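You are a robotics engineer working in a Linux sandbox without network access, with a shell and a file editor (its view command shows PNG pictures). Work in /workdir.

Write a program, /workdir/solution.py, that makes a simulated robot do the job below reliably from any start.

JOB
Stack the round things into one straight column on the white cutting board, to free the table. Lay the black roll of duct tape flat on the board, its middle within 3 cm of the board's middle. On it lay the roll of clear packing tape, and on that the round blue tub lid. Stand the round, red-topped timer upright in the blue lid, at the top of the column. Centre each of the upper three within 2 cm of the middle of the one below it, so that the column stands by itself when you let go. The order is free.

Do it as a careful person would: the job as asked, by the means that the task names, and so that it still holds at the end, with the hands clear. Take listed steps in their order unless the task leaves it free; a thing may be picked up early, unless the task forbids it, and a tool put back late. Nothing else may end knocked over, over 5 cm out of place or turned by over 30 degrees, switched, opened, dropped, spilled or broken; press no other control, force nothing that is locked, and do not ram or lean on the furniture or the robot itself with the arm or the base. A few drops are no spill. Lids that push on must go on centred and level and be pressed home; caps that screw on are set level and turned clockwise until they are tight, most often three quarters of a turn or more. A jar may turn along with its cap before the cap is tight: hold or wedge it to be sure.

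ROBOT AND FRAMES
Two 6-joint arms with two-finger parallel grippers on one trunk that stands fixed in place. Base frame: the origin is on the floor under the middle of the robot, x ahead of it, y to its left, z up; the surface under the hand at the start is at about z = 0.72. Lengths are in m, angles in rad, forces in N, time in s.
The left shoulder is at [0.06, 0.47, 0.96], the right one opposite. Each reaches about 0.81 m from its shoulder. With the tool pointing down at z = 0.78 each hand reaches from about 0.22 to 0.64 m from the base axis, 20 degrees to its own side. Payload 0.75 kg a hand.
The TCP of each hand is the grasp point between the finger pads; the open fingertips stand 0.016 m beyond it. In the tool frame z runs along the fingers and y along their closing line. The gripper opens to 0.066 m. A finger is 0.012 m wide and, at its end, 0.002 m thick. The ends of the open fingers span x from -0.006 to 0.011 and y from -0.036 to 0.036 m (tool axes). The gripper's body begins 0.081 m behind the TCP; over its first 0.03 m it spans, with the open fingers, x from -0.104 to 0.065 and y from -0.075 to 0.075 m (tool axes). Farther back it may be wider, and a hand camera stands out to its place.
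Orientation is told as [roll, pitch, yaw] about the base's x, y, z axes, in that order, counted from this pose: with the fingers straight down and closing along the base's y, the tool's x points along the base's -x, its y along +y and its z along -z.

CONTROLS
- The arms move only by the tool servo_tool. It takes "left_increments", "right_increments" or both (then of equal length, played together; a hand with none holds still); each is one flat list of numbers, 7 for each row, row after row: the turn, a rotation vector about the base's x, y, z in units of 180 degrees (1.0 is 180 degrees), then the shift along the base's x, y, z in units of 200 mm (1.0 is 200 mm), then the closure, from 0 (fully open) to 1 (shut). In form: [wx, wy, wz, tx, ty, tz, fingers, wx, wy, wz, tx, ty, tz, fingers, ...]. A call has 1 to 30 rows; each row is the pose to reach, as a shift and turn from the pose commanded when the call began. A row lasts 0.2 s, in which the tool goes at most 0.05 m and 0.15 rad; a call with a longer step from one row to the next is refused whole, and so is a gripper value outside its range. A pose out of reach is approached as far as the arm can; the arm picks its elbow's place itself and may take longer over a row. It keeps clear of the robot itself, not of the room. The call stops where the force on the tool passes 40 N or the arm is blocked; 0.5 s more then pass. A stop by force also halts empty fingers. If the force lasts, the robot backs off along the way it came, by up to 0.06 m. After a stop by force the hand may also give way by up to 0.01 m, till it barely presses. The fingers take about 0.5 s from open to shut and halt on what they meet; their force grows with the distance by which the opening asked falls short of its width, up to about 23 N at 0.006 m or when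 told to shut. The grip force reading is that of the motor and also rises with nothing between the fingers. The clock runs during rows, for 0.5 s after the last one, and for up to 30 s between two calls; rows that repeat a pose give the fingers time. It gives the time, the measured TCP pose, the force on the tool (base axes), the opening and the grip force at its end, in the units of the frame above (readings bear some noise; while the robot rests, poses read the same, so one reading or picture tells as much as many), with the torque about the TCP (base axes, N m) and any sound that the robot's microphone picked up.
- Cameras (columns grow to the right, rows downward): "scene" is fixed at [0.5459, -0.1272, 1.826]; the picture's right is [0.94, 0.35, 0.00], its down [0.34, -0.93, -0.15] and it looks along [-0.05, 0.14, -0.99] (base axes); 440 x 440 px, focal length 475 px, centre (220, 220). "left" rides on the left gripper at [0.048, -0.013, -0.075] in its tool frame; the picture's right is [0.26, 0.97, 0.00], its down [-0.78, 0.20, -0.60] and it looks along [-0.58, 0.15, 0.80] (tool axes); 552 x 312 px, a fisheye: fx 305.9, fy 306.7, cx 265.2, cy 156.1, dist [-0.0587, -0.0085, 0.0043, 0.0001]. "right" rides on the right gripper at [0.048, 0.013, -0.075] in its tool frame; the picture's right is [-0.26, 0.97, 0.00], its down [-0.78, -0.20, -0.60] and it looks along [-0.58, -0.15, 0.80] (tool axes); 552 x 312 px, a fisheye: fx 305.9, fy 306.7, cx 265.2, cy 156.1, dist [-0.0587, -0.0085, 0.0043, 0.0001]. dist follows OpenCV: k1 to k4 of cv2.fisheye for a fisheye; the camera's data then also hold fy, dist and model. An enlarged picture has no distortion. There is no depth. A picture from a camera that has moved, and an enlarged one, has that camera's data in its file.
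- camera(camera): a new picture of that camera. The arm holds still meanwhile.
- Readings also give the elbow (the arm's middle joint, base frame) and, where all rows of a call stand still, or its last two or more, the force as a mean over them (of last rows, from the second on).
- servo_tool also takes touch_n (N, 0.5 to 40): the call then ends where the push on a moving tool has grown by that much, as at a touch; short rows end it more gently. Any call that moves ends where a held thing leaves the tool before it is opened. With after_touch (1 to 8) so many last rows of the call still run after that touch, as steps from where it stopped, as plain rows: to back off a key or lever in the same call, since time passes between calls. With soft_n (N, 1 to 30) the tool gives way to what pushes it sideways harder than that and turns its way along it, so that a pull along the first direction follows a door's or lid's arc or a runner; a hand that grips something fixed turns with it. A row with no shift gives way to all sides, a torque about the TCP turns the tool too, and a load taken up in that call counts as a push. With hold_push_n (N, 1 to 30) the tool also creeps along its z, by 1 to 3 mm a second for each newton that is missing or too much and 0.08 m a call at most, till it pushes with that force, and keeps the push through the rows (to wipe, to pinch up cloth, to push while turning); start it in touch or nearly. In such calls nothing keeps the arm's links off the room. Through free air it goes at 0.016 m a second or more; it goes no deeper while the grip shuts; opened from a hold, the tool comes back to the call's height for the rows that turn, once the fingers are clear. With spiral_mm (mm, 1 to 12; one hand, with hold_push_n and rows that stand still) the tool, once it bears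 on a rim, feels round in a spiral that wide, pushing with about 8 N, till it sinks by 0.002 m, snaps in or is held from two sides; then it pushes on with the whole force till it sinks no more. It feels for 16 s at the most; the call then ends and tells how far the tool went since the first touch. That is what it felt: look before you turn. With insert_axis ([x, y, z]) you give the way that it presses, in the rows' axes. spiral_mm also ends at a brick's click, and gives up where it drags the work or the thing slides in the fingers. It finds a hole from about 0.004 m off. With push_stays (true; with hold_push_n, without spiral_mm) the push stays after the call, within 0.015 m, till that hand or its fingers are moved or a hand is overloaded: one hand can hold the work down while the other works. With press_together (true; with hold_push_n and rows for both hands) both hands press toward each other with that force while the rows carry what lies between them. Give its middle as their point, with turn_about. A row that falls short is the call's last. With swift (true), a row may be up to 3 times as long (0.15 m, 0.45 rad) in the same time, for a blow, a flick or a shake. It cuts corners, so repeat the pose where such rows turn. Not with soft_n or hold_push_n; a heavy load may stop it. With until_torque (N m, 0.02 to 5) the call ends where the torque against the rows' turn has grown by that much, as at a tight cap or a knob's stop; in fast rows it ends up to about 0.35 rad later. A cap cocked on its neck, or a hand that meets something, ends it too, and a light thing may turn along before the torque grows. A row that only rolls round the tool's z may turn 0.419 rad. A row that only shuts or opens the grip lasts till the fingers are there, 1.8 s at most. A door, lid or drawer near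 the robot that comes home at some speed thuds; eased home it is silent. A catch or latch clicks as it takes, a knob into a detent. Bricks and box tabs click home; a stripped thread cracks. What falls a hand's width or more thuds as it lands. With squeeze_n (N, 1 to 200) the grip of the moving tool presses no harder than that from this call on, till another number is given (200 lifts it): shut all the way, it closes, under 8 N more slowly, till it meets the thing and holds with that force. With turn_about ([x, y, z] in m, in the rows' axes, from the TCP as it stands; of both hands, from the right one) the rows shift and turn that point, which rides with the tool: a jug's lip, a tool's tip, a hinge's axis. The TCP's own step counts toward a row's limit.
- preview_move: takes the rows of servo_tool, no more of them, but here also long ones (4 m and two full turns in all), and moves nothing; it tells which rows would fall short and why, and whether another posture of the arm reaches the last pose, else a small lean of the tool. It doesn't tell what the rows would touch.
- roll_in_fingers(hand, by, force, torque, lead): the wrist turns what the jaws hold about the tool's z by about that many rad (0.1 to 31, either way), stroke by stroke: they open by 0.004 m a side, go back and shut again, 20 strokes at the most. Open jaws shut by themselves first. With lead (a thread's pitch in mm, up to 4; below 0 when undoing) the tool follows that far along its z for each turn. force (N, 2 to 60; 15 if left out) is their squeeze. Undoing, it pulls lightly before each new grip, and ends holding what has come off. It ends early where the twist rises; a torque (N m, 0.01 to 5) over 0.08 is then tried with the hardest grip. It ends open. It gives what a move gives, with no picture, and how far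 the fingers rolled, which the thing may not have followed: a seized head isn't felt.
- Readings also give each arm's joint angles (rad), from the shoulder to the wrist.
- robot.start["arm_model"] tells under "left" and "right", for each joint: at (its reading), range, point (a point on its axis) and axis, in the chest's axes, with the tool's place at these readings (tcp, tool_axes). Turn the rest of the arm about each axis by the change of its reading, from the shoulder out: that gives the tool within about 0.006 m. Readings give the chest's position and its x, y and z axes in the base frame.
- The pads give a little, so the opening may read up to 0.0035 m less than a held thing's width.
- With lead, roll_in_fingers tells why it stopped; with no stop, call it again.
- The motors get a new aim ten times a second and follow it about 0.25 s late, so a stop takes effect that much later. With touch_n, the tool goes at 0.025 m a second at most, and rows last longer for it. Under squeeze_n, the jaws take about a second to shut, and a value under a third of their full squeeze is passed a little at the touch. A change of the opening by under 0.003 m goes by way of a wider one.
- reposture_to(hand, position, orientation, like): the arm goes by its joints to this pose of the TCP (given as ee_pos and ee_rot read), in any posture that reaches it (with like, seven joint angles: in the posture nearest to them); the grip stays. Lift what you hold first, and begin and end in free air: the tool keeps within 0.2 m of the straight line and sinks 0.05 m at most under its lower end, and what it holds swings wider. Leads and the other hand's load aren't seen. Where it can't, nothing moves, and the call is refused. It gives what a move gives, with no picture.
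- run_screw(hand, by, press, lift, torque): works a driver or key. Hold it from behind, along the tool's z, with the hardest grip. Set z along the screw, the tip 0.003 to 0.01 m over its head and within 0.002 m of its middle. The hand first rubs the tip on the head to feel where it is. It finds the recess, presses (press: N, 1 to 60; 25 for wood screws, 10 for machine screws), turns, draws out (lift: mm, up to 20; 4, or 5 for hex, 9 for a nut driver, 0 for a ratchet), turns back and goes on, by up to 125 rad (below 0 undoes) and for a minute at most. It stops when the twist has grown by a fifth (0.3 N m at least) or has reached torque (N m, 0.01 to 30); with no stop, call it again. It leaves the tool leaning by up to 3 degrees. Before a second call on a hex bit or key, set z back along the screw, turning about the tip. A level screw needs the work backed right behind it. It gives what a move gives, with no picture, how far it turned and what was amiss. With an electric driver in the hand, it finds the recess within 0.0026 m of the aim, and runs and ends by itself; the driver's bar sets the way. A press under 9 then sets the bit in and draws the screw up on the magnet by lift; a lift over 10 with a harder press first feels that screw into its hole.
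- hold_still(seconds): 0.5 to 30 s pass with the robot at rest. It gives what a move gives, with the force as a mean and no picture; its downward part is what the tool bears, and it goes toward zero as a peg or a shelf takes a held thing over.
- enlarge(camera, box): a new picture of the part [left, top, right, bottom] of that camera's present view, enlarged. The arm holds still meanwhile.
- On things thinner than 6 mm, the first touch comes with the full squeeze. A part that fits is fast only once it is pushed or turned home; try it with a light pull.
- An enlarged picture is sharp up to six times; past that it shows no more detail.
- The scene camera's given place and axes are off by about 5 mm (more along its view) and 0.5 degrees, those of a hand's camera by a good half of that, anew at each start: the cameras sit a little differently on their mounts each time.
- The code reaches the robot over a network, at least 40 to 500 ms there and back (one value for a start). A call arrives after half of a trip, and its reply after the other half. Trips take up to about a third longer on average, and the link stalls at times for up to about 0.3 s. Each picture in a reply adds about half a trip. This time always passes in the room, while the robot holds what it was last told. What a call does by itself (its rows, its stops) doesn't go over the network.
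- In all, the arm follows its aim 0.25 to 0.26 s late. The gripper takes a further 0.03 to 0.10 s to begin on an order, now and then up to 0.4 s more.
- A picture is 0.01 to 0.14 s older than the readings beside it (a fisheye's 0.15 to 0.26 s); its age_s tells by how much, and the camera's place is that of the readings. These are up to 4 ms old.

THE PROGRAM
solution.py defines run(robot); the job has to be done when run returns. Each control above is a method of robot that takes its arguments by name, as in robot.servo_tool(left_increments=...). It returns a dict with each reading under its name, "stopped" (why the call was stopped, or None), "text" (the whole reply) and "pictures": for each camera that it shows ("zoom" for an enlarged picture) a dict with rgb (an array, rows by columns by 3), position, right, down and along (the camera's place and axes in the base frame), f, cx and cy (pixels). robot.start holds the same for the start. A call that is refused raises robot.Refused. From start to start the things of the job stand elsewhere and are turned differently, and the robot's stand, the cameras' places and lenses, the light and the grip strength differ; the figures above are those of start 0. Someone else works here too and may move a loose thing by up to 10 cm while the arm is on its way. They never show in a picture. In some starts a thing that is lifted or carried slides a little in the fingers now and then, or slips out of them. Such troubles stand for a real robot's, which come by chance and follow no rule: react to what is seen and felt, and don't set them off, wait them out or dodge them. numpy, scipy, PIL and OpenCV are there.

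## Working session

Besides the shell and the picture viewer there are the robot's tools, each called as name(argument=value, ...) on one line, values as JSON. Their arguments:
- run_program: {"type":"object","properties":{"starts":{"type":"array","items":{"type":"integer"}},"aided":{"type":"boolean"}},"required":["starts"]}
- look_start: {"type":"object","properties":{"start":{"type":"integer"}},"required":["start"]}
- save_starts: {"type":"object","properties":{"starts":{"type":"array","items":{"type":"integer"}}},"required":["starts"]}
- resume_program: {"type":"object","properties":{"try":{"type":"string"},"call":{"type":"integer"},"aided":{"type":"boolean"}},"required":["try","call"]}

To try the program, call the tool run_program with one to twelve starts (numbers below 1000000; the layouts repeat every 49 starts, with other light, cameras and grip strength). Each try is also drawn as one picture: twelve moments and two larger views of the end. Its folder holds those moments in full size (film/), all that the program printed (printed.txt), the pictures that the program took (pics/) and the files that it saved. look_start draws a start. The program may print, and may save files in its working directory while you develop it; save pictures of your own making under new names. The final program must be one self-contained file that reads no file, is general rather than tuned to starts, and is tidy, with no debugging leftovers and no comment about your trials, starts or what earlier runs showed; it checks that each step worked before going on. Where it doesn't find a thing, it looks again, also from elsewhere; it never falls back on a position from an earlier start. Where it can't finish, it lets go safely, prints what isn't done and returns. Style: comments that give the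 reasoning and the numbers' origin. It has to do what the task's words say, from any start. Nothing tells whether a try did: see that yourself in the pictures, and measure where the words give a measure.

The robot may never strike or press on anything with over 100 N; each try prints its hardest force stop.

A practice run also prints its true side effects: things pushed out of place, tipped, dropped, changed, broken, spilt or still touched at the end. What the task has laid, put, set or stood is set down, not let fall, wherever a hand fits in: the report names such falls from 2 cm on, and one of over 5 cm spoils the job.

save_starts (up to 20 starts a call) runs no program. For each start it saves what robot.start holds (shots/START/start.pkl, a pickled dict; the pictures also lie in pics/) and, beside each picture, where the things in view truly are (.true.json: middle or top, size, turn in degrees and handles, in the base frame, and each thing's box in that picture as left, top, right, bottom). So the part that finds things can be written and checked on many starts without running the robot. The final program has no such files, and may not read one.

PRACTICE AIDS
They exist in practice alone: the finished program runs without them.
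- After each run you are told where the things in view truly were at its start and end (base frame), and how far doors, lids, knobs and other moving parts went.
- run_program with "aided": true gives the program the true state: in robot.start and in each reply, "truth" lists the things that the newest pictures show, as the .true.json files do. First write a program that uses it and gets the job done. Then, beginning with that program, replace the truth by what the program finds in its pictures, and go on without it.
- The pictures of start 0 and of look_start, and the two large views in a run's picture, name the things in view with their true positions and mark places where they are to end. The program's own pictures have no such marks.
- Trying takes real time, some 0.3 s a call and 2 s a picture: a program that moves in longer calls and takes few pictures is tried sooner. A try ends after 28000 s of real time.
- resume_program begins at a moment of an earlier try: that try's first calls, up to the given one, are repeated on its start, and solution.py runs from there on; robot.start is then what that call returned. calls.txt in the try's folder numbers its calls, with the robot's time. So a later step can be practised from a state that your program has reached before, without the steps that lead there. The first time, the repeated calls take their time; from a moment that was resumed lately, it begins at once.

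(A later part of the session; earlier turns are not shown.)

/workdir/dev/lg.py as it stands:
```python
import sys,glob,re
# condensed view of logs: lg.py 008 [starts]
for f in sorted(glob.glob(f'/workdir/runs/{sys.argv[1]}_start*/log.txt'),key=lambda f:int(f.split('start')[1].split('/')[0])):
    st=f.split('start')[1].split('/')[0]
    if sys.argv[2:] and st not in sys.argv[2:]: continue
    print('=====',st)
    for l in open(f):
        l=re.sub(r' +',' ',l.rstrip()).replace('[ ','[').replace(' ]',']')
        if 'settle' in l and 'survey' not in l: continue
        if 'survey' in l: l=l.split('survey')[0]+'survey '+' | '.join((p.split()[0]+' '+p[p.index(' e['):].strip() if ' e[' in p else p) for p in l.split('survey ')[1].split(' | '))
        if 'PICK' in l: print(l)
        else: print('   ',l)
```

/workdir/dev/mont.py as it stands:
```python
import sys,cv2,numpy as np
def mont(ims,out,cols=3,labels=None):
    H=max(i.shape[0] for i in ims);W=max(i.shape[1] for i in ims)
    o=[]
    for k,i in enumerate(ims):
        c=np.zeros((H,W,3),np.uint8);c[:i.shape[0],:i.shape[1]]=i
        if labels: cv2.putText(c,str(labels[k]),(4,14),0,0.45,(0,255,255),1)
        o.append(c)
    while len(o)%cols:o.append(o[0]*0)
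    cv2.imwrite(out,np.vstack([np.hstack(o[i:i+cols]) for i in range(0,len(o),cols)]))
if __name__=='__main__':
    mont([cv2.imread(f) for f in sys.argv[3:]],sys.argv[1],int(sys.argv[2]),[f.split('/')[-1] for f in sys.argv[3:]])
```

run_program(starts=[490,540,590,640,690,740,790,840,890,940,990,1040], aided=true)

```text
start 490: the program ran to its end; ended at 277 s after 168 calls; force stops 0; side effects: none; picture: runs/014_start490/film.png
truly, at the start (base frame, m): duct tape middle [0.681, 0.3, 0.744], turned -73.0 degrees; cutting board top [0.479, -0.006, 0.731], turned -88.0 degrees; packing tape roll middle [0.332, 0.326, 0.744], turned 116.0 degrees; tub lid middle [0.565, -0.283, 0.729], turned 90.0 degrees; kitchen timer middle [0.354, -0.324, 0.737], turned -108.0 degrees; cutting board middle [0.479, -0.006, 0.726], turned -88.0 degrees; timer dial middle [0.354, -0.324, 0.768], turned to 0.0 degrees (shut 0.0, open 355.0); loose tape end middle [0.32, 0.256, 0.744], turned to 0.0 degrees (shut -12.0, open 100.0); steel ruler middle [0.456, 0.201, 0.721], turned -180.0 degrees
truly, at the end (base frame, m): duct tape middle [0.475, -0.008, 0.755], turned -102.0 degrees; packing tape roll middle [0.475, -0.012, 0.803], turned -177.0 degrees; tub lid middle [0.472, -0.003, 0.836], turned 107.0 degrees; kitchen timer middle [0.472, 0.001, 0.849], turned -35.0 degrees; tape machine lever middle [0.418, -0.695, 0.833], turned to -0.0 degrees (shut 0.0, open 65.0); tape machine cover middle [0.363, -0.605, 0.799], turned to -0.0 degrees (shut 0.0, open 105.0); glue gun switch middle [0.411, -0.828, 0.83], slid to 0.0 (shut 0.0, open 0.007); glue stick in the gun middle [0.383, -0.877, 0.825], slid to 0.0 (shut 0.0, open 0.055);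 hot glue gun middle [0.428, -0.8, 0.774], turned 60.0 degrees; glue gun trigger middle [0.422, -0.81, 0.763], turned to -0.0 degrees (shut 0.0, open 20.0); tape machine middle [0.408, -0.605, 0.76], turned -90.0 degrees; pencil middle [0.43, -0.465, 0.724], turned 7.0 degrees; hot glue gun plug middle [0.41, -1.078, 0.86], turned 180.0 degrees; hot glue gun cord middle [0.407, -1.0, 0.744]; five-cornered cardboard offcut middle [0.505, -0.916, 0.722], turned -78.0 degrees; cardboard patch middle [0.6, -0.762, 0.722], turned -5.0 degrees
truly, parts that move: timer dial turns from 0 (shut) to 355 (open) degrees: 0 at the start, 0 to 0.8 on the way, 0.8 at the end; loose tape end turns from -12 (shut) to 100 (open) degrees: 0 at the start, -2.3 to 0 on the way, -2.3 at the end; tape machine lever turns from 0 (shut) to 65 (open) degrees: -0 at the start, -0 to -0 on the way, -0 at the end; tape machine cover turns from 0 (shut) to 105 (open) degrees: -0 at the start, -0 to -0 on the way, -0 at the end; glue gun switch slides from 0 (shut) to 7 (open) mm: 0 at the start, 0 to 0 on the way, 0 at the end; glue stick in the gun slides from 0 (shut) to 55 (open) mm: 0 at the start, 0 to 0 on the way, 0 at the end; glue gun trigger turns from 0 (shut) to 20 (open) degrees: -0 at the start, -0 to -0 on the way, -0 at the end; end of the front tape strip turns from 0 (shut) to 150 (open) degrees: -0.1 at the start, -0.1 to -0.1 on the way, -0.1 at the end
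Looking again after this: stopped in row 6 (right hand): the held thing left the tool; the commanded pose is now the measured one.
The column stands.

start 540: the program ran to its end; ended at 307 s after 193 calls; force stops 0; side effects: none; picture: runs/014_start540/film.png
truly, at the start (base frame, m): duct tape middle [0.67, 0.301, 0.744], turned 88.0 degrees; cutting board top [0.525, -0.048, 0.731], turned -88.0 degrees; packing tape roll middle [0.419, 0.355, 0.744], turned 41.0 degrees; tub lid middle [0.69, -0.357, 0.729], turned -89.0 degrees; kitchen timer middle [0.418, -0.36, 0.737], turned -99.0 degrees; loose tape end middle [0.348, 0.347, 0.744], turned to 0.0 degrees (shut -12.0, open 100.0); steel ruler middle [0.502, 0.158, 0.721], turned -180.0 degrees; cutting board middle [0.525, -0.048, 0.726], turned -88.0 degrees; timer dial middle [0.418, -0.36, 0.768], turned to 0.0 degrees (shut 0.0, open 355.0)
truly, at the end (base frame, m): duct tape middle [0.519, -0.049, 0.755], turned 112.0 degrees; packing tape roll middle [0.52, -0.052, 0.803], turned -19.0 degrees; tub lid middle [0.524, -0.046, 0.836], turned -55.0 degrees; kitchen timer middle [0.522, -0.051, 0.849], turned -24.0 degrees; tape machine lever middle [0.418, -0.695, 0.833], turned to -0.0 degrees (shut 0.0, open 65.0); tape machine cover middle [0.363, -0.605, 0.799], turned to -0.0 degrees (shut 0.0, open 105.0); glue gun switch middle [0.411, -0.828, 0.83], slid to 0.0 (shut 0.0, open 0.007); glue stick in the gun middle [0.383, -0.877, 0.825], slid to 0.0 (shut 0.0, open 0.055); hot glue gun middle [0.428, -0.8, 0.774], turned 60.0 degrees; tape machine middle [0.408, -0.605, 0.76], turned -90.0 degrees; glue gun trigger middle [0.422, -0.81, 0.763], turned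 to -0.0 degrees (shut 0.0, open 20.0); pencil middle [0.43, -0.465, 0.724], turned 7.0 degrees; hot glue gun plug middle [0.41, -1.078, 0.86], turned 180.0 degrees; hot glue gun cord middle [0.407, -1.0, 0.744]; five-cornered cardboard offcut middle [0.505, -0.916, 0.722], turned -78.0 degrees; cardboard patch middle [0.6, -0.762, 0.722], turned -5.0 degrees
truly, parts that move: loose tape end turns from -12 (shut) to 100 (open) degrees: 0 at the start, -0.9 to 0 on the way, -0.2 at the end; timer dial turns from 0 (shut) to 355 (open) degrees: 0 at the start, 0 to 0 on the way, 0 at the end; tape machine lever turns from 0 (shut) to 65 (open) degrees: -0 at the start, -0 to -0 on the way, -0 at the end; tape machine cover turns from 0 (shut) to 105 (open) degrees: -0 at the start, -0 to -0 on the way, -0 at the end; glue gun switch slides from 0 (shut) to 7 (open) mm: 0 at the start, 0 to 0 on the way, 0 at the end; glue stick in the gun slides from 0 (shut) to 55 (open) mm: 0 at the start, 0 to 0 on the way, 0 at the end; glue gun trigger turns from 0 (shut) to 20 (open) degrees: -0 at the start, -0 to -0 on the way, -0 at the end; end of the front tape strip turns from 0 (shut) to 150 (open) degrees: -0.1 at the start, -0.1 to -0.1 on the way, -0.1 at the end
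The column stands.

start 590: the program ran to its end; ended at 343 s after 247 calls; force stops 0; side effects: none; picture: runs/014_start590/film.png
truly, at the start (base frame, m): duct tape middle [0.675, 0.358, 0.744], turned 157.0 degrees; cutting board top [0.529, -0.075, 0.731], turned -88.0 degrees; packing tape roll middle [0.492, 0.235, 0.744], turned -102.0 degrees; tub lid middle [0.723, -0.336, 0.729], turned 100.0 degrees; kitchen timer middle [0.491, -0.306, 0.737], turned 41.0 degrees; cutting board middle [0.529, -0.075, 0.726], turned -88.0 degrees; timer dial middle [0.491, -0.306, 0.768], turned to 0.0 degrees (shut 0.0, open 355.0); steel ruler middle [0.506, 0.132, 0.721], turned -180.0 degrees
truly, at the end (base frame, m): duct tape middle [0.528, -0.077, 0.755], turned 86.0 degrees; packing tape roll middle [0.531, -0.076, 0.803], turned -153.0 degrees; tub lid middle [0.538, -0.067, 0.836], turned 122.0 degrees; kitchen timer middle [0.535, -0.072, 0.849], turned 86.0 degrees; tape machine lever middle [0.468, -0.645, 0.833], turned to -0.0 degrees (shut 0.0, open 65.0); glue gun switch middle [0.461, -0.778, 0.83], slid to 0.0 (shut 0.0, open 0.007); glue stick in the gun middle [0.433, -0.827, 0.825], slid to 0.0 (shut 0.0, open 0.055); tape machine cover middle [0.413, -0.555, 0.799], turned to -0.0 degrees (shut 0.0, open 105.0); hot glue gun middle [0.478, -0.75, 0.774], turned 60.0 degrees; glue gun trigger middle [0.472, -0.76, 0.763], turned to -0.0 degrees (shut 0.0, open 20.0); tape machine middle [0.458, -0.555, 0.76], turned -90.0 degrees; hot glue gun plug middle [0.46, -1.028, 0.86], turned 180.0 degrees; hot glue gun cord middle [0.457, -0.95, 0.744]; five-cornered cardboard offcut middle [0.555, -0.866, 0.722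], turned -78.0 degrees; pencil middle [0.48, -0.415, 0.724], turned 7.0 degrees
truly, parts that move: timer dial turns from 0 (shut) to 355 (open) degrees: 0 at the start, 0 to 0 on the way, 0 at the end; tape machine lever turns from 0 (shut) to 65 (open) degrees: -0 at the start, -0 to -0 on the way, -0 at the end; glue stick in the gun slides from 0 (shut) to 55 (open) mm: 0 at the start, 0 to 0 on the way, 0 at the end; tape machine cover turns from 0 (shut) to 105 (open) degrees: -0 at the start, -0 to -0 on the way, -0 at the end; glue gun trigger turns from 0 (shut) to 20 (open) degrees: -0 at the start, -0 to -0 on the way, -0 at the end; loose tape end turns from -12 (shut) to 100 (open) degrees: 0 at the start, 0 to 0.5 on the way, 0.5 at the end; end of the front tape strip turns from 0 (shut) to 150 (open) degrees: -0.1 at the start, -0.1 to -0.1 on the way, -0.1 at the end; end of the middle tape strip turns from 0 (shut) to 150 (open) degrees: -24 at the start, -24 to -24 on the way, -24 at the end
Looking again after this: the left hand's camera does not show the duct tape where it was.
The column stands.

start 640: the program ran to its end; ended at 296 s after 188 calls; force stops 0; side effects: none; picture: runs/014_start640/film.png
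truly, at the start (base frame, m): duct tape middle [0.696, 0.288, 0.744], turned 23.0 degrees; cutting board top [0.518, -0.048, 0.731], turned -88.0 degrees; packing tape roll middle [0.373, 0.262, 0.744], turned -38.0 degrees; tub lid middle [0.684, -0.336, 0.729], turned 166.0 degrees; kitchen timer middle [0.481, -0.346, 0.737], turned -136.0 degrees; cutting board middle [0.518, -0.048, 0.726], turned -88.0 degrees; timer dial middle [0.481, -0.346, 0.768], turned to 0.0 degrees (shut 0.0, open 355.0); steel ruler middle [0.495, 0.158, 0.721], turned -180.0 degrees
truly, at the end (base frame, m): duct tape middle [0.515, -0.058, 0.755], turned -14.0 degrees; packing tape roll middle [0.516, -0.06, 0.803], turned -54.0 degrees; tub lid middle [0.522, -0.052, 0.836], turned -162.0 degrees; kitchen timer middle [0.52, -0.057, 0.849], turned -76.0 degrees; tape machine lever middle [0.418, -0.695, 0.833], turned to -0.0 degrees (shut 0.0, open 65.0); tape machine cover middle [0.363, -0.605, 0.799], turned to -0.0 degrees (shut 0.0, open 105.0); glue gun switch middle [0.411, -0.828, 0.83], slid to 0.0 (shut 0.0, open 0.007); glue stick in the gun middle [0.383, -0.877, 0.825], slid to 0.0 (shut 0.0, open 0.055); hot glue gun middle [0.428, -0.8, 0.774], turned 60.0 degrees; tape machine middle [0.408, -0.605, 0.76], turned -90.0 degrees; glue gun trigger middle [0.422, -0.81, 0.763], turned to -0.0 degrees (shut 0.0, open 20.0); pencil middle [0.43, -0.465, 0.724], turned 7.0 degrees; hot glue gun plug middle [0.41, -1.078, 0.86], turned 180.0 degrees; hot glue gun cord middle [0.407, -1.0, 0.744]; five-cornered cardboard offcut middle [0.505, -0.916, 0.722], turned -78.0 degrees; cardboard patch middle [0.6, -0.762, 0.722], turned -5.0 degrees
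truly, parts that move: timer dial turns from 0 (shut) to 355 (open) degrees: 0 at the start, 0 to 0 on the way, 0 at the end; tape machine lever turns from 0 (shut) to 65 (open) degrees: -0 at the start, -0 to -0 on the way, -0 at the end; tape machine cover turns from 0 (shut) to 105 (open) degrees: -0 at the start, -0 to -0 on the way, -0 at the end; glue gun switch slides from 0 (shut) to 7 (open) mm: 0 at the start, 0 to 0 on the way, 0 at the end; glue stick in the gun slides from 0 (shut) to 55 (open) mm: 0 at the start, 0 to 0 on the way, 0 at the end; glue gun trigger turns from 0 (shut) to 20 (open) degrees: -0 at the start, -0 to -0 on the way, -0 at the end; loose tape end turns from -12 (shut) to 100 (open) degrees: 0 at the start, 0 to 1.8 on the way, 1.8 at the end; bend of the front tape strip turns from 0 (shut) to 100 (open) degrees: -0.2 at the start, -0.2 to -0.2 on the way, -0.2 at the end
The column stands.

start 690: the program ran to its end; ended at 311 s after 211 calls; force stops 0; side effects: none; picture: runs/014_start690/film.png
truly, at the start (base frame, m): duct tape middle [0.486, 0.243, 0.744], turned 46.0 degrees; cutting board top [0.479, -0.122, 0.731], turned -88.0 degrees; packing tape roll middle [0.32, 0.191, 0.744], turned 4.0 degrees; tub lid middle [0.647, -0.371, 0.729], turned 171.0 degrees; kitchen timer middle [0.485, -0.343, 0.737], turned -107.0 degrees; loose tape end middle [0.259, 0.228, 0.744], turned to 0.0 degrees (shut -12.0, open 100.0); steel ruler middle [0.456, 0.085, 0.721], turned -180.0 degrees; timer dial middle [0.485, -0.343, 0.768], turned to 0.0 degrees (shut 0.0, open 355.0); cutting board middle [0.479, -0.122, 0.726], turned -88.0 degrees; pencil middle [0.43, -0.465, 0.724], turned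 7.0 degrees; tape strip middle [0.594, 0.422, 0.72], turned -110.0 degrees; end of the front tape strip middle [0.604, 0.45, 0.72], turned to -0.1 degrees (shut 0.0, open 150.0)
truly, at the end (base frame, m): duct tape middle [0.474, -0.124, 0.755], turned 49.0 degrees; packing tape roll middle [0.476, -0.121, 0.803], turned -31.0 degrees; tub lid middle [0.485, -0.115, 0.836], turned 167.0 degrees; kitchen timer middle [0.484, -0.116, 0.849], turned -76.0 degrees; tape machine lever middle [0.418, -0.695, 0.833], turned to -0.0 degrees (shut 0.0, open 65.0); tape machine cover middle [0.363, -0.605, 0.799], turned to -0.0 degrees (shut 0.0, open 105.0); glue gun switch middle [0.411, -0.828, 0.83], slid to 0.0 (shut 0.0, open 0.007); glue stick in the gun middle [0.383, -0.877, 0.825], slid to 0.0 (shut 0.0, open 0.055); hot glue gun middle [0.428, -0.8, 0.774], turned 60.0 degrees; tape machine middle [0.408, -0.605, 0.76], turned -90.0 degrees; glue gun trigger middle [0.422, -0.81, 0.763], turned to -0.0 degrees (shut 0.0, open 20.0); pencil middle [0.43, -0.465, 0.724], turned 7.0 degrees; hot glue gun plug middle [0.41, -1.078, 0.86], turned 180.0 degrees; hot glue gun cord middle [0.407, -1.0, 0.744]; five-cornered cardboard offcut middle [0.505, -0.916, 0.722], turned -78.0 degrees; marker pen middle [0.615, -0.681, 0.729], turned -55.0 degrees
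truly, parts that move: loose tape end turns from -12 (shut) to 100 (open) degrees: 0 at the start, -1.1 to 0.1 on the way, -1.1 at the end; timer dial turns from 0 (shut) to 355 (open) degrees: 0 at the start, 0 to 0 on the way, 0 at the end; end of the front tape strip turns from 0 (shut) to 150 (open) degrees: -0.1 at the start, -0.1 to -0.1 on the way, -0.1 at the end; tape machine lever turns from 0 (shut) to 65 (open) degrees: -0 at the start, -0 to -0 on the way, -0 at the end; tape machine cover turns from 0 (shut) to 105 (open) degrees: -0 at the start, -0 to -0 on the way, -0 at the end; glue stick in the gun slides from 0 (shut) to 55 (open) mm: 0 at the start, 0 to 0 on the way, 0 at the end; glue gun trigger turns from 0 (shut) to 20 (open) degrees: -0 at the start, -0 to -0 on the way, -0 at the end; glue gun switch slides from 0 (shut) to 7 (open) mm: 0 at the start, 0 to 0 on the way, 0 at the end
Looking again after this: stopped in row 10 (left hand): the held thing left the tool; the commanded pose is now the measured one.
The column stands.

start 740: the program ran to its end; ended at 244 s after 160 calls; force stops 0; side effects: none; picture: runs/014_start740/film.png
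truly, at the start (base frame, m): duct tape middle [0.686, 0.256, 0.744], turned -162.0 degrees; cutting board top [0.512, -0.03, 0.731], turned -89.0 degrees; packing tape roll middle [0.358, 0.31, 0.744], turned 24.0 degrees; tub lid middle [0.684, -0.307, 0.729], turned 177.0 degrees; kitchen timer middle [0.514, -0.319, 0.737], turned 87.0 degrees; loose tape end middle [0.288, 0.324, 0.744], turned to -0.0 degrees (shut -12.0, open 100.0); steel ruler middle [0.425, 0.158, 0.721], turned -179.0 degrees; cutting board middle [0.512, -0.03, 0.726], turned -89.0 degrees; timer dial middle [0.514, -0.319, 0.768], turned to 0.0 degrees (shut 0.0, open 355.0); tape strip middle [0.594, 0.423, 0.72], turned -110.0 degrees
truly, at the end (base frame, m): duct tape middle [0.507, -0.029, 0.755], turned 150.0 degrees; cutting board top [0.512, -0.03, 0.731], turned -89.0 degrees; packing tape roll middle [0.513, -0.024, 0.803], turned 93.0 degrees; tub lid middle [0.517, -0.024, 0.836], turned -151.0 degrees; kitchen timer middle [0.511, -0.027, 0.849], turned 76.0 degrees; tape machine lever middle [0.418, -0.695, 0.833], turned to -0.0 degrees (shut 0.0, open 65.0); tape machine cover middle [0.363, -0.605, 0.799], turned to -0.0 degrees (shut 0.0, open 105.0); glue gun switch middle [0.412, -0.828, 0.83], slid to 0.0 (shut 0.0, open 0.007); glue stick in the gun middle [0.383, -0.877, 0.825], slid to 0.0 (shut 0.0, open 0.055); hot glue gun middle [0.428, -0.8, 0.774], turned 60.0 degrees; tape machine middle [0.408, -0.605, 0.76], turned -90.0 degrees; glue gun trigger middle [0.422, -0.81, 0.763], turned to -0.0 degrees (shut 0.0, open 20.0); pencil middle [0.43, -0.465, 0.724], turned 7.0 degrees; hot glue gun plug middle [0.41, -1.078, 0.86], turned -180.0 degrees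; hot glue gun cord middle [0.407, -1.0, 0.744]; five-cornered cardboard offcut middle [0.505, -0.916, 0.722], turned -78.0 degrees
truly, parts that move: loose tape end turns from -12 (shut) to 100 (open) degrees: -0 at the start, -1.7 to -0 on the way, -1.7 at the end; timer dial turns from 0 (shut) to 355 (open) degrees: 0 at the start, 0 to 0 on the way, 0 at the end; tape machine lever turns from 0 (shut) to 65 (open) degrees: -0 at the start, -0 to -0 on the way, -0 at the end; tape machine cover turns from 0 (shut) to 105 (open) degrees: -0 at the start, -0 to -0 on the way, -0 at the end; glue gun switch slides from 0 (shut) to 7 (open) mm: 0 at the start, 0 to 0 on the way, 0 at the end; glue stick in the gun slides from 0 (shut) to 55 (open) mm: 0 at the start, 0 to 0 on the way, 0 at the end; glue gun trigger turns from 0 (shut) to 20 (open) degrees: -0 at the start, -0 to -0 on the way, -0 at the end; bend of the front tape strip turns from 0 (shut) to 100 (open) degrees: -0.2 at the start, -0.2 to -0.2 on the way, -0.2 at the end
The column stands.

start 790: the program ran to its end; ended at 280 s after 153 calls; force stops 0; side effects: none; picture: runs/014_start790/film.png
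truly, at the start (base frame, m): duct tape middle [0.596, 0.325, 0.744], turned 106.0 degrees; cutting board top [0.549, -0.001, 0.731], turned -85.0 degrees; packing tape roll middle [0.428, 0.37, 0.744], turned 68.0 degrees; tub lid middle [0.678, -0.274, 0.729], turned 98.0 degrees; kitchen timer middle [0.469, -0.231, 0.737], turned 73.0 degrees; loose tape end middle [0.368, 0.331, 0.744], turned to 0.0 degrees (shut -12.0, open 100.0); steel ruler middle [0.501, 0.208, 0.721], turned -179.0 degrees; timer dial middle [0.469, -0.231, 0.768], turned to 0.0 degrees (shut 0.0, open 355.0); cutting board middle [0.549, -0.001, 0.726], turned -85.0 degrees
truly, at the end (base frame, m): duct tape middle [0.547, -0.006, 0.755], turned 119.0 degrees; cutting board top [0.549, -0.001, 0.731], turned -85.0 degrees; packing tape roll middle [0.543, -0.007, 0.803], turned -41.0 degrees; tub lid middle [0.542, -0.009, 0.836], turned 139.0 degrees; kitchen timer middle [0.551, -0.002, 0.849], turned 41.0 degrees; tape machine lever middle [0.418, -0.645, 0.833], turned to -0.0 degrees (shut 0.0, open 65.0); glue gun switch middle [0.412, -0.778, 0.83], slid to 0.0 (shut 0.0, open 0.007); glue stick in the gun middle [0.383, -0.827, 0.825], slid to 0.0 (shut 0.0, open 0.055); tape machine cover middle [0.363, -0.555, 0.799], turned to -0.0 degrees (shut 0.0, open 105.0); hot glue gun middle [0.428, -0.75, 0.774], turned 60.0 degrees; glue gun trigger middle [0.422, -0.76, 0.763], turned to -0.0 degrees (shut 0.0, open 20.0); tape machine middle [0.408, -0.555, 0.76], turned -90.0 degrees; hot glue gun plug middle [0.41, -1.028, 0.86], turned -180.0 degrees; hot glue gun cord middle [0.407, -0.95, 0.744]; five-cornered cardboard offcut middle [0.505, -0.866, 0.722], turned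 -78.0 degrees; pencil middle [0.43, -0.415, 0.724], turned 7.0 degrees
truly, parts that move: loose tape end turns from -12 (shut) to 100 (open) degrees: 0 at the start, 0 to 2.1 on the way, 2 at the end; timer dial turns from 0 (shut) to 355 (open) degrees: 0 at the start, 0 to 0 on the way, 0 at the end; glue stick in the gun slides from 0 (shut) to 55 (open) mm: 0 at the start, 0 to 0 on the way, 0 at the end; tape machine cover turns from 0 (shut) to 105 (open) degrees: -0 at the start, -0 to -0 on the way, -0 at the end; end of the front tape strip turns from 0 (shut) to 150 (open) degrees: -0.1 at the start, -0.1 to -0.1 on the way, -0.1 at the end; bend of the front tape strip turns from 0 (shut) to 100 (open) degrees: -0.2 at the start, -0.2 to -0.2 on the way, -0.2 at the end; end of the middle tape strip turns from 0 (shut) to 150 (open) degrees: -24 at the start, -24 to -24 on the way, -24 at the end; tape machine lever turns from 0 (shut) to 65 (open) degrees: -0 at the start, -0 to -0 on the way, -0 at the end
The column stands.

start 840: the program ran to its end; ended at 291 s after 167 calls; force stops 0; side effects: none; picture: runs/014_start840/film.png
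truly, at the start (base frame, m): duct tape middle [0.66, 0.324, 0.744], turned -14.0 degrees; cutting board top [0.438, 0.02, 0.731], turned -93.0 degrees; packing tape roll middle [0.446, 0.317, 0.744], turned -115.0 degrees; tub lid middle [0.594, -0.333, 0.729], turned -92.0 degrees; kitchen timer middle [0.468, -0.267, 0.737], turned -137.0 degrees; loose tape end middle [0.508, 0.352, 0.744], turned to 0.0 degrees (shut -12.0, open 100.0); cutting board middle [0.438, 0.02, 0.726], turned -93.0 degrees; steel ruler middle [0.456, 0.214, 0.721], turned -180.0 degrees; timer dial middle [0.468, -0.267, 0.768], turned to 0.0 degrees (shut 0.0, open 355.0)
truly, at the end (base frame, m): duct tape middle [0.431, 0.018, 0.755], turned -39.0 degrees; cutting board top [0.438, 0.02, 0.731], turned -93.0 degrees; packing tape roll middle [0.432, 0.015, 0.803], turned -135.0 degrees; tub lid middle [0.428, 0.015, 0.836], turned -40.0 degrees; kitchen timer middle [0.433, 0.02, 0.849], turned -81.0 degrees; tape machine lever middle [0.418, -0.695, 0.833], turned to -0.0 degrees (shut 0.0, open 65.0); tape machine cover middle [0.363, -0.605, 0.799], turned to -0.0 degrees (shut 0.0, open 105.0); glue gun switch middle [0.411, -0.828, 0.83], slid to 0.0 (shut 0.0, open 0.007); glue stick in the gun middle [0.383, -0.877, 0.825], slid to 0.0 (shut 0.0, open 0.055); hot glue gun middle [0.428, -0.8, 0.774], turned 60.0 degrees; tape machine middle [0.408, -0.605, 0.76], turned -90.0 degrees; glue gun trigger middle [0.422, -0.81, 0.763], turned to -0.0 degrees (shut 0.0, open 20.0); pencil middle [0.43, -0.465, 0.724], turned 7.0 degrees; hot glue gun plug middle [0.41, -1.078, 0.86], turned 180.0 degrees; hot glue gun cord middle [0.407, -1.0, 0.744]; five-cornered cardboard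 offcut middle [0.505, -0.916, 0.722], turned -78.0 degrees
truly, parts that move: loose tape end turns from -12 (shut) to 100 (open) degrees: 0 at the start, 0 to 2.3 on the way, 2.2 at the end; timer dial turns from 0 (shut) to 355 (open) degrees: 0 at the start, 0 to 0 on the way, 0 at the end; tape machine lever turns from 0 (shut) to 65 (open) degrees: -0 at the start, -0 to -0 on the way, -0 at the end; tape machine cover turns from 0 (shut) to 105 (open) degrees: -0 at the start, -0 to -0 on the way, -0 at the end; glue gun switch slides from 0 (shut) to 7 (open) mm: 0 at the start, 0 to 0 on the way, 0 at the end; glue stick in the gun slides from 0 (shut) to 55 (open) mm: 0 at the start, 0 to 0 on the way, 0 at the end; glue gun trigger turns from 0 (shut) to 20 (open) degrees: -0 at the start, -0 to -0 on the way, -0 at the end; bend of the front tape strip turns from 0 (shut) to 100 (open) degrees: -0.2 at the start, -0.2 to -0.2 on the way, -0.2 at the end
Looking again after this: the right hand's camera does not show the tub lid where it was.
The column stands.

start 890: the program ran to its end; ended at 223 s after 160 calls; force stops 0; side effects: none; picture: runs/014_start890/film.png
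truly, at the start (base frame, m): duct tape middle [0.659, 0.292, 0.744], turned -89.0 degrees; cutting board top [0.479, -0.056, 0.731], turned -88.0 degrees; packing tape roll middle [0.473, 0.236, 0.744], turned 14.0 degrees; tub lid middle [0.614, -0.314, 0.729], turned -79.0 degrees; kitchen timer middle [0.422, -0.325, 0.737], turned 180.0 degrees; cutting board middle [0.479, -0.056, 0.726], turned -88.0 degrees; timer dial middle [0.422, -0.325, 0.768], turned to 0.0 degrees (shut 0.0, open 355.0); steel ruler middle [0.456, 0.151, 0.721], turned -179.0 degrees; pencil middle [0.43, -0.415, 0.724], turned 7.0 degrees
truly, at the end (base frame, m): duct tape middle [0.477, -0.055, 0.755], turned -112.0 degrees; cutting board top [0.479, -0.056, 0.731], turned -87.0 degrees; packing tape roll middle [0.479, -0.058, 0.803], turned 64.0 degrees; tub lid middle [0.481, -0.052, 0.836], turned -69.0 degrees; kitchen timer middle [0.485, -0.042, 0.849], turned -159.0 degrees; glue gun switch middle [0.412, -0.778, 0.83], slid to 0.0 (shut 0.0, open 0.007); tape machine lever middle [0.418, -0.645, 0.833], turned to -0.0 degrees (shut 0.0, open 65.0); glue stick in the gun middle [0.383, -0.827, 0.825], slid to 0.0 (shut 0.0, open 0.055); tape machine cover middle [0.363, -0.555, 0.799], turned to -0.0 degrees (shut 0.0, open 105.0); hot glue gun middle [0.428, -0.75, 0.774], turned 60.0 degrees; glue gun trigger middle [0.422, -0.76, 0.763], turned to -0.0 degrees (shut 0.0, open 20.0); tape machine middle [0.408, -0.555, 0.76], turned -90.0 degrees; hot glue gun plug middle [0.41, -1.028, 0.86], turned -180.0 degrees; hot glue gun cord middle [0.407, -0.95, 0.744]; five-cornered cardboard offcut middle [0.505, -0.866, 0.722], turned -78.0 degrees; pencil middle [0.43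, -0.415, 0.724], turned 7.0 degrees
truly, parts that move: timer dial turns from 0 (shut) to 355 (open) degrees: 0 at the start, 0 to 0 on the way, 0 at the end; glue gun switch slides from 0 (shut) to 7 (open) mm: 0 at the start, 0 to 0 on the way, 0 at the end; tape machine lever turns from 0 (shut) to 65 (open) degrees: -0 at the start, -0 to -0 on the way, -0 at the end; glue stick in the gun slides from 0 (shut) to 55 (open) mm: 0 at the start, 0 to 0 on the way, 0 at the end; tape machine cover turns from 0 (shut) to 105 (open) degrees: -0 at the start, -0 to -0 on the way, -0 at the end; glue gun trigger turns from 0 (shut) to 20 (open) degrees: -0 at the start, -0 to -0 on the way, -0 at the end; loose tape end turns from -12 (shut) to 100 (open) degrees: 0 at the start, -2.2 to 0 on the way, -2.1 at the end; end of the front tape strip turns from 0 (shut) to 150 (open) degrees: -0.1 at the start, -0.1 to -0.1 on the way, -0.1 at the end
The column stands.

start 940: the program ran to its end; ended at 329 s after 207 calls; force stops 0; side effects: none; picture: runs/014_start940/film.png
truly, at the start (base frame, m): duct tape middle [0.754, 0.347, 0.744], turned -147.0 degrees; cutting board top [0.529, -0.029, 0.731], turned -88.0 degrees; packing tape roll middle [0.37, 0.319, 0.744], turned 87.0 degrees; tub lid middle [0.683, -0.277, 0.729], turned -162.0 degrees; kitchen timer middle [0.544, -0.245, 0.737], turned 94.0 degrees; loose tape end middle [0.326, 0.263, 0.744], turned to 0.0 degrees (shut -12.0, open 100.0); steel ruler middle [0.506, 0.178, 0.721], turned -180.0 degrees; cutting board middle [0.529, -0.029, 0.726], turned -88.0 degrees; timer dial middle [0.544, -0.245, 0.768], turned to 0.0 degrees (shut 0.0, open 355.0)
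truly, at the end (base frame, m): duct tape middle [0.532, -0.031, 0.755], turned -157.0 degrees; cutting board top [0.529, -0.029, 0.731], turned -88.0 degrees; packing tape roll middle [0.535, -0.031, 0.803], turned -31.0 degrees; tub lid middle [0.533, -0.032, 0.836], turned -140.0 degrees; kitchen timer middle [0.535, -0.026, 0.849], turned 146.0 degrees; tape machine lever middle [0.468, -0.645, 0.833], turned to -0.0 degrees (shut 0.0, open 65.0); glue gun switch middle [0.461, -0.778, 0.83], slid to 0.0 (shut 0.0, open 0.007); glue stick in the gun middle [0.433, -0.827, 0.825], slid to 0.0 (shut 0.0, open 0.055); tape machine cover middle [0.413, -0.555, 0.799], turned to -0.0 degrees (shut 0.0, open 105.0); hot glue gun middle [0.478, -0.75, 0.774], turned 60.0 degrees; glue gun trigger middle [0.472, -0.76, 0.763], turned to -0.0 degrees (shut 0.0, open 20.0); tape machine middle [0.458, -0.555, 0.76], turned -90.0 degrees; hot glue gun plug middle [0.46, -1.028, 0.86], turned 180.0 degrees; hot glue gun cord middle [0.457, -0.95, 0.744]; five-cornered cardboard offcut middle [0.555, -0.866, 0.722], turned -78.0 degrees; pencil middle [0.48, -0.415, 0.724], turned 7.0 degrees
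truly, parts that move: loose tape end turns from -12 (shut) to 100 (open) degrees: 0 at the start, -4.2 to 1.8 on the way, 1.8 at the end; timer dial turns from 0 (shut) to 355 (open) degrees: 0 at the start, 0 to 0 on the way, 0 at the end; tape machine lever turns from 0 (shut) to 65 (open) degrees: -0 at the start, -0 to -0 on the way, -0 at the end; glue gun switch slides from 0 (shut) to 7 (open) mm: 0 at the start, 0 to 0 on the way, 0 at the end; glue stick in the gun slides from 0 (shut) to 55 (open) mm: 0 at the start, 0 to 0 on the way, 0 at the end; tape machine cover turns from 0 (shut) to 105 (open) degrees: -0 at the start, -0 to -0 on the way, -0 at the end; glue gun trigger turns from 0 (shut) to 20 (open) degrees: -0 at the start, -0 to -0 on the way, -0 at the end; end of the front tape strip turns from 0 (shut) to 150 (open) degrees: -0.1 at the start, -0.1 to -0.1 on the way, -0.1 at the end
Looking again after this: the packing tape has slipped from the fingers.
Once more after this: stopped in row 1 (left hand): the held thing left the tool; the commanded pose is now the measured one.
The column stands.

start 990: the program ran to its end; ended at 344 s after 240 calls; force stops 0; side effects: none; picture: runs/014_start990/film.png
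truly, at the start (base frame, m): duct tape middle [0.712, 0.342, 0.744], turned 85.0 degrees; cutting board top [0.512, -0.087, 0.731], turned 89.0 degrees; packing tape roll middle [0.355, 0.252, 0.744], turned -66.0 degrees; tub lid middle [0.554, -0.325, 0.729], turned 100.0 degrees; kitchen timer middle [0.313, -0.32, 0.737], turned -166.0 degrees; loose tape end middle [0.369, 0.322, 0.744], turned to -0.0 degrees (shut -12.0, open 100.0); timer dial middle [0.313, -0.32, 0.768], turned to 0.0 degrees (shut 0.0, open 355.0); steel ruler middle [0.456, 0.152, 0.721], turned -179.0 degrees; cutting board middle [0.512, -0.087, 0.726], turned 89.0 degrees
truly, at the end (base frame, m): duct tape middle [0.507, -0.089, 0.755], turned 29.0 degrees; packing tape roll middle [0.507, -0.088, 0.803], turned -45.0 degrees; tub lid middle [0.512, -0.09, 0.836], turned 137.0 degrees; kitchen timer middle [0.516, -0.083, 0.849], turned 145.0 degrees; tape machine cover middle [0.363, -0.655, 0.799], turned to -0.0 degrees (shut 0.0, open 105.0); tape machine lever middle [0.418, -0.745, 0.833], turned to -0.0 degrees (shut 0.0, open 65.0); glue gun switch middle [0.412, -0.878, 0.83], slid to 0.0 (shut 0.0, open 0.007); tape machine middle [0.408, -0.655, 0.76], turned -90.0 degrees; glue stick in the gun middle [0.383, -0.927, 0.825], slid to 0.0 (shut 0.0, open 0.055); hot glue gun middle [0.428, -0.85, 0.774], turned 60.0 degrees; glue gun trigger middle [0.422, -0.86, 0.763], turned to -0.0 degrees (shut 0.0, open 20.0); pencil middle [0.43, -0.515, 0.724], turned 7.0 degrees; marker pen middle [0.615, -0.731, 0.729], turned -55.0 degrees
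truly, parts that move: loose tape end turns from -12 (shut) to 100 (open) degrees: -0 at the start, -0 to 1 on the way, 0.9 at the end; timer dial turns from 0 (shut) to 355 (open) degrees: 0 at the start, 0 to 0 on the way, 0 at the end; tape machine cover turns from 0 (shut) to 105 (open) degrees: -0 at the start, -0 to -0 on the way, -0 at the end; tape machine lever turns from 0 (shut) to 65 (open) degrees: -0 at the start, -0 to -0 on the way, -0 at the end; glue gun switch slides from 0 (shut) to 7 (open) mm: 0 at the start, 0 to 0 on the way, 0 at the end; glue stick in the gun slides from 0 (shut) to 55 (open) mm: 0 at the start, 0 to 0 on the way, 0 at the end; glue gun trigger turns from 0 (shut) to 20 (open) degrees: -0 at the start, -0 to -0 on the way, -0 at the end; end of the front tape strip turns from 0 (shut) to 150 (open) degrees: -0.1 at the start, -0.1 to -0.1 on the way, -0.1 at the end
Looking again after this: the right hand's camera does not show the duct tape where it was.
The column stands.

start 1040: the program ran to its end; ended at 258 s after 171 calls; force stops 0; side effects: none; picture: runs/014_start1040/film.png
truly, at the start (base frame, m): duct tape middle [0.735, 0.321, 0.744], turned -94.0 degrees; cutting board top [0.479, -0.029, 0.731], turned -88.0 degrees; packing tape roll middle [0.433, 0.381, 0.744], turned -84.0 degrees; tub lid middle [0.618, -0.282, 0.729], turned -81.0 degrees; kitchen timer middle [0.483, -0.262, 0.737], turned 106.0 degrees; loose tape end middle [0.468, 0.443, 0.744], turned to 0.0 degrees (shut -12.0, open 100.0); steel ruler middle [0.456, 0.178, 0.721], turned -180.0 degrees; cutting board middle [0.479, -0.029, 0.726], turned -88.0 degrees; timer dial middle [0.483, -0.262, 0.768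], turned to 0.0 degrees (shut 0.0, open 355.0); pencil middle [0.43, -0.365, 0.724], turned 7.0 degrees
truly, at the end (base frame, m): duct tape middle [0.475, -0.029, 0.755], turned -147.0 degrees; packing tape roll middle [0.476, -0.031, 0.803], turned 163.0 degrees; tub lid middle [0.483, -0.032, 0.836], turned -78.0 degrees; kitchen timer middle [0.482, -0.032, 0.849], turned 128.0 degrees; glue stick in the gun middle [0.383, -0.777, 0.825], slid to 0.0 (shut 0.0, open 0.055); tape machine lever middle [0.418, -0.595, 0.833], turned to -0.0 degrees (shut 0.0, open 65.0); hot glue gun middle [0.428, -0.7, 0.774], turned 60.0 degrees; tape machine cover middle [0.363, -0.505, 0.799], turned to -0.0 degrees (shut 0.0, open 105.0); hot glue gun plug middle [0.41, -0.978, 0.86], turned 180.0 degrees; tape machine middle [0.408, -0.505, 0.76], turned -90.0 degrees; hot glue gun cord middle [0.407, -0.9, 0.744]; five-cornered cardboard offcut middle [0.505, -0.816, 0.722], turned -78.0 degrees; cardboard patch middle [0.6, -0.662, 0.722], turned -5.0 degrees; guest score wheel middle [0.615, -0.738, 0.732], turned to 0.0 degrees (shut 0.0, open 300.0); scoreboard middle [0.605, -0.775, 0.723], turned -90.0 degrees
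truly, parts that move: loose tape end turns from -12 (shut) to 100 (open) degrees: 0 at the start, 0 to 0.4 on the way, 0.4 at the end; timer dial turns from 0 (shut) to 355 (open) degrees: 0 at the start, 0 to 0 on the way, 0 at the end; glue stick in the gun slides from 0 (shut) to 55 (open) mm: 0 at the start, 0 to 0 on the way, 0 at the end; tape machine cover turns from 0 (shut) to 105 (open) degrees: -0 at the start, -0 to -0 on the way, -0 at the end; guest score wheel turns from 0 (shut) to 300 (open) degrees: 0 at the start, 0 to 0 on the way, 0 at the end; end of the front tape strip turns from 0 (shut) to 150 (open) degrees: -0.1 at the start, -0.1 to -0.1 on the way, -0.1 at the end; end of the middle tape strip turns from 0 (shut) to 150 (open) degrees: -24 at the start, -24 to -24 on the way, -24 at the end; end of the back tape strip turns from 0 (shut) to 150 (open) degrees: -23.9 at the start, -23.9 to -23.9 on the way, -23.9 at the end
Looking again after this: the left hand's camera does not show the duct tape where it was.
The column stands.
```

```bash
cd /workdir && python dev/holds.py 014 | cut -c1-170 | grep -E "^ ?(490|690|940)"; python dev/lg.py 014 490 | cut -c1-260 | grep -v settle | tail -22; python dev/bias.py 014
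```

```text
490 duct l t0.53 g37 | 1(37,1) 3(37,1) 2(36,1) | down 2 off3
490 pack l t0.38 g33 | 0(33,4) 0(35,1) 0k(35,1) | down 0 off4
490 tub r t0.30 g23 | 7(24,2) 8(26,3) 7(26,2) | down -2 off10
490 time r t0.38 g35 | ! STOP stopped in row 6 (right hand): the held thing left the tool; the ! stopped in row 6 (right hand): the held thing left the tool; the comm off
490 time r t0.38 g34 | 1(34,1) 1(33,3) 5(35,3) | down 1 off4
690 duct l t0.22 g36 | 27(63,3) 34(68,6) ! STOP stopped in row 10 (left hand): the held thing left the tool; the ! stopped in row 10 (left hand): the held thing left the 
690 duct r t0.22 g38 | 2(38,1) 3(38,1) 3(39,1) | down 3 off5
690 pack l t0.22 g34 | 0(36,2) 0k(36,3) 0k(38,4) | down -1 off183
690 pack r t0.22 g37 | 1(37,1) 2(37,1) 2k(39,1) | down 2 off5
690 tub r t0.38 g31 | 7(31,1) 3(31,2) 6(32,2) | down 4 off10
690 time r t0.22 g35 | 1(35,1) 6(41,2) 10(40,2) | down 7 off2
940 duct l t0.82 g43 | 14(48,9) 14(48,10) 14(48,11) | down 15 off6
940 pack l t0.67 g33 | ! the packing tape has slipped from the fingers. ! STOP stopped in row 1 (left hand): the held thing left the tool; the  ! Once more after this: st
940 pack l t0.67 g35 | 24(49,10) 24(49,9) 24k(49,10) | down 21 off21
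940 pack r t0.45 g38 | 4(38,3) 5(39,3) | down 5 off3
940 tub r t0.53 g30 | 6(31,1) 7(32,2) 7(31,2) | down 4 off3
940 time r t0.53 g36 | 3(36,1) 1(38,2) 4(38,3) | down 5 off6
    [112 180] feel True [-3. -3.5 -2.7 -3. -2.9 -2.4 -2.9 -1.4 -2.5 -0.1 -0.2 0.]
    [112 180] down at [0.1 3.6 -1.5] w 1.8
    [120 193] survey duct e[10. -27.3 0.5] l1/0 off3 | pack e[9.7 -26.9 0.5] l1/0 off4 | tub e[9.4 -26.2 -0.5] l0/0 off10 | time e[7.5 -30.9 0.] l1/0 off347 | board [479. -6.]
[120 193] PICK timer right cost 0.33 tilt 0.38 side 0 h 1.48->0.87 [361.5 -354.9 720.] -> [481.4 -29.2 831.5] want [0. 0. 33.8]
    [122 200] sight d [-3.5 7. -1.7] e [-6.4 5.2 -1.7]
    [124 203] sight d [4. 3.1 3.2] e [-2.4 8.3 1.5]
    [126 205] sight d [0.3 -0.8 0.1] e [-2.1 7.5 1.5]
    [128 211] gripped w 61.2 tcp-true [6.1 -1.4 34.8] F 33.4
    [129 213] STOP stopped in row 6 (right hand): the held thing left the tool; the commanded pose is now the measured one
    [129 213] Looking again after this: stopped in row 6 (right hand): the held thing left the tool; the commanded pose is now the measured one.
    [134 221] survey duct e[10. -27.3 0.5] l1/0 off3 | pack e[9.7 -26.9 0.5] l1/0 off4 | tub e[9.5 -26.2 -0.5] l0/0 off10 | time e[7.5 -30.5 0.] l1/0 off340 | board [479. -6.]
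[134 221] PICK timer right cost 0.31 tilt 0.38 side 0 h -0.52->0.87 [361.5 -347.5 720.] -> [481.5 -29.2 831.5] want [0. 0. 33.8]
    [136 228] sight d [9.8 -9.7 0.2] e [7.7 -2.5 0.2]
    [141 234] sight d [0.2 -1.7 1.5] e [7.8 -4.2 1.7]
    [144 241] gripped w 61.2 tcp-true [9.9 -3.1 34.5] F 32.6
    [146 243] droop 0.9 w 61.2 tcp-true [8.1 -4.7 33.8] tilt 1
    [150 249] droop 1.3 w 60.6 tcp-true [1. -7.8 33.1] tilt 3
    [153 254] droop 4.9 w 60.6 tcp-true [-3.1 -5.8 34.9] tilt 3
    [162 265] feel True [-4.3 -2.6 -2.8 -3.3 -1.6 -0.1 -0.8 -0.2]
    [162 265] down at [1.4 0.2 1.3] w 60.6
    [168 276] survey duct e[10. -27.3 0.5] l1/0 off3 | pack e[9.7 -26.9 0.5] l1/0 off4 | tub e[9.8 -25.7 0.5] l1/0 off11 | time e[9.2 -25.2 -0.5] l0/0 off4 | board [479. -6.]
    [168 276] The column stands.
duc 0 5 ahead -1.7±1.8 left*side 0.7±1.8 held-ahead 4.4±2.7 gripped-ahead 4.0 down-ahead 0.9 base xy -2.3 -1.1 max 5 downz 0.3±1.8
duc 0.42 9 ahead -0.2±3.9 left*side 0.1±2.5 held-ahead 7.2±2.8 gripped-ahead 5.0 down-ahead 1.4 base xy -1.6 -1.0 max 8 downz 6.2±4.6
pac 0 12 ahead 1.6±2.2 left*side 0.9±3.4 held-ahead 4.9±2.0 gripped-ahead 4.0 down-ahead 1.5 base xy 0.2 -1.5 max 12 downz -0.9±1.6
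pac 0.42 6 ahead 4.6±6.5 left*side 3.4±5.1 held-ahead 9.5±4.6 gripped-ahead 6.5 down-ahead 1.7 base xy 1.0 -3.7 max 21 downz 6.5±6.4
tub 0 9 ahead 3.6±3.5 left*side 0.6±4.3 held-ahead 3.2±3.2 gripped-ahead 2.3 down-ahead 2.6 base xy 2.2 2.5 max 10 downz 0.8±2.5
tub 0.42 3 ahead 0.7±5.8 left*side 0.7±0.9 held-ahead 0.3±4.0 gripped-ahead 0.3 down-ahead 2.4 base xy 0.4 0.7 max 9 downz 2.7±0.9
tim 0 9 ahead 2.6±5.4 left*side 0.6±2.4 held-ahead 0.4±2.9 gripped-ahead -1.7 down-ahead 1.9 base xy 1.3 2.4 max 13 downz 0.3±2.9
tim 0.42 3 ahead 4.7±7.1 left*side 0.9±1.9 held-ahead -2.4±2.3 gripped-ahead -0.0 down-ahead 1.9 base xy 2.6 4.0 max 12 downz 2.5±2.1
```

```bash
cd /workdir && python dev/lg.py 014 940 | cut -c1-220 | grep -v settle | sed -n 11,26p
```

```text
    [35 60] feel True [-1.4 -3. -2.6 -2.7 -0.3 -0.3 -1.3 0.]
    [35 60] down at [1. -2.3 15.2] w 20.5
    [44 74] survey duct e[-5.3 1.3 0.5] l0/0 off6 | pack e[-3.6 4.1 0.] l0/0 off388 | tub e[-6.5 -1.4 0.] l1/0 off677 | time e[-6.9 0. 0.] l1/0 off143 | board [529. -29.]
[44 74] PICK packing tape left cost 0.93 tilt 0.67 side 1 h -1.48->-0.52 [366.4 323.1 720.] -> [526.7 -29.7 779.5] want [12. 45. 35.5]
    [46 82] sight d [5.4 1.3 -2.9] e [1.6 -1.7 -2.9]
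    [48 86] sight d [-4.7 -2.7 -0.2] e [-3. -4.4 -3.1]
    [51 89] sight d [0.1 0.2 0.2] e [-3. -4.2 -2.9]
    [53 95] gripped w 16.9 tcp-true [7.3 37.4 32.6] F 30.7
    [54 97] Looking again after this: the packing tape has slipped from the fingers.
    [55 98] STOP stopped in row 1 (left hand): the held thing left the tool; the commanded pose is now the measured one
    [55 98] Once more after this: stopped in row 1 (left hand): the held thing left the tool; the commanded pose is now the measured one.
    [62 106] survey duct e[-5.3 1.4 0.5] l0/0 off6 | pack e[-3.7 4. 0.] l0/0 off371 | tub e[-6.5 -1.4 0.] l1/0 off661 | time e[-6.8 0. 0.] l1/0 off143 | board [529. -29.]
[62 106] PICK packing tape left cost 0.92 tilt 0.67 side -1 h 0.52->-1.13 [366.3 305. 720.] -> [526.7 -29.6 779.5] want [12. -45. 35.5]
    [64 114] sight d [2.9 5.5 -1.] e [-0.2 1.2 -1.]
    [69 120] sight d [-0.2 -4.1 1.2] e [-0.3 -2.9 0.2]
    [72 127] gripped w 17.5 tcp-true [3.1 -47.3 34.6] F 31.4
```

save_starts(starts=[4900,4901,4902,4903,4904,4905,4906,4907,4908,4909,4910,4911,4912,4913,4914,4915,4916,4917,4918,4919])

```text
shots/4900: start.pkl, pics/000_scene.true.json, pics/000_right.true.json, pics/000_left.true.json
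shots/4901: start.pkl, pics/000_scene.true.json, pics/000_right.true.json, pics/000_left.true.json
shots/4902: start.pkl, pics/000_scene.true.json, pics/000_right.true.json, pics/000_left.true.json
shots/4903: start.pkl, pics/000_scene.true.json, pics/000_right.true.json, pics/000_left.true.json
shots/4904: start.pkl, pics/000_scene.true.json, pics/000_right.true.json, pics/000_left.true.json
shots/4905: start.pkl, pics/000_scene.true.json, pics/000_right.true.json, pics/000_left.true.json
shots/4906: start.pkl, pics/000_scene.true.json, pics/000_right.true.json, pics/000_left.true.json
shots/4907: start.pkl, pics/000_scene.true.json, pics/000_right.true.json, pics/000_left.true.json
shots/4908: start.pkl, pics/000_scene.true.json, pics/000_right.true.json, pics/000_left.true.json
shots/4909: start.pkl, pics/000_scene.true.json, pics/000_right.true.json, pics/000_left.true.json
shots/4910: start.pkl, pics/000_scene.true.json, pics/000_right.true.json, pics/000_left.true.json
shots/4911: start.pkl, pics/000_scene.true.json, pics/000_right.true.json, pics/000_left.true.json
shots/4912: start.pkl, pics/000_scene.true.json, pics/000_right.true.json, pics/000_left.true.json
shots/4913: start.pkl, pics/000_scene.true.json, pics/000_right.true.json, pics/000_left.true.json
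shots/4914: start.pkl, pics/000_scene.true.json, pics/000_right.true.json, pics/000_left.true.json
shots/4915: start.pkl, pics/000_scene.true.json, pics/000_right.true.json, pics/000_left.true.json
shots/4916: start.pkl, pics/000_scene.true.json, pics/000_right.true.json, pics/000_left.true.json
shots/4917: start.pkl, pics/000_scene.true.json, pics/000_right.true.json, pics/000_left.true.json
shots/4918: start.pkl, pics/000_scene.true.json, pics/000_right.true.json, pics/000_left.true.json
shots/4919: start.pkl, pics/000_scene.true.json, pics/000_right.true.json, pics/000_left.true.json
```

```bash
cd /workdir && cat dev/common.py; ls shots/0 shots/0/pics; head -c 600 shots/0/pics/*scene*.true.json
```

```text
import pickle,sys,glob,json,time
sys.path.insert(0,'/workdir/dev')
from mont import mont
def load(*files):
    src=''.join(open(f).read() for f in (files or sorted(glob.glob('/workdir/src/*.py'))))
    import types; m=types.ModuleType('sol'); sys.modules['sol']=m; exec(compile(src,'sol','exec'),m.__dict__); return m
import numpy as np,cv2
np.set_printoptions(precision=4,suppress=True,linewidth=220)
def truths(r):
    tr=r['truth']; tr=tr['things'] if isinstance(tr,dict) else tr
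    return {t['name']:t for t in tr if 'centre' in t}
def draw(S,view,outline,place,turn,im=None,k=1):
    if im is None:
        im=view.picture['rgb'][:,:,::-1].copy(); im[view.clear==0]//=2
        im=cv2.resize(im,None,fx=k,fy=k,interpolation=cv2.INTER_CUBIC)
    px,n,sh,cl=outline.seen(view,place,turn); off,f=S.nearest_edges(view,outline,px,n,3)
    for u,s,o,ff in zip(px,sh&cl,off,f):
        if s: cv2.circle(im,tuple(int(round((a+.5)*k-.5)) for a in u),1,(0,255,0) if ff and abs(o)<1.2 else (0,255,255) if ff else (255,0,255),-1)
    return im
shots/0:
pics
start.pkl

shots/0/pics:
000_left.json
000_left.png
000_left.true.json
000_right.json
000_right.png
000_right.true.json
000_scene.json
000_scene.png
000_scene.true.json
{"time_s": 0.0, "things": [{"name": "duct tape", "centre": [0.681, 0.3, 0.744], "size": [0.115, 0.115, 0.048], "yaw": -73.0, "tilt": 0, "foot_top_z": [0.72, 0.768], "box": [307, 113, 362, 166]}, {"name": "cutting board", "top": [0.479, -0.006, 0.731], "size": [0.29, 0.43], "yaw": -88.0}, {"name": "packing tape roll", "centre": [0.332, 0.326, 0.744], "size": [0.105, 0.105, 0.048], "yaw": 116.0, "tilt": 0, "foot_top_z": [0.72, 0.768], "box": [177, 57, 221, 106]}, {"name": "tub lid", "centre": [0.565, -0.283, 0.729], "size": [0.11, 0.108, 0.018], "yaw": 90.0, "tilt": 0, "foot_top_z": [0.72, 0.738
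```

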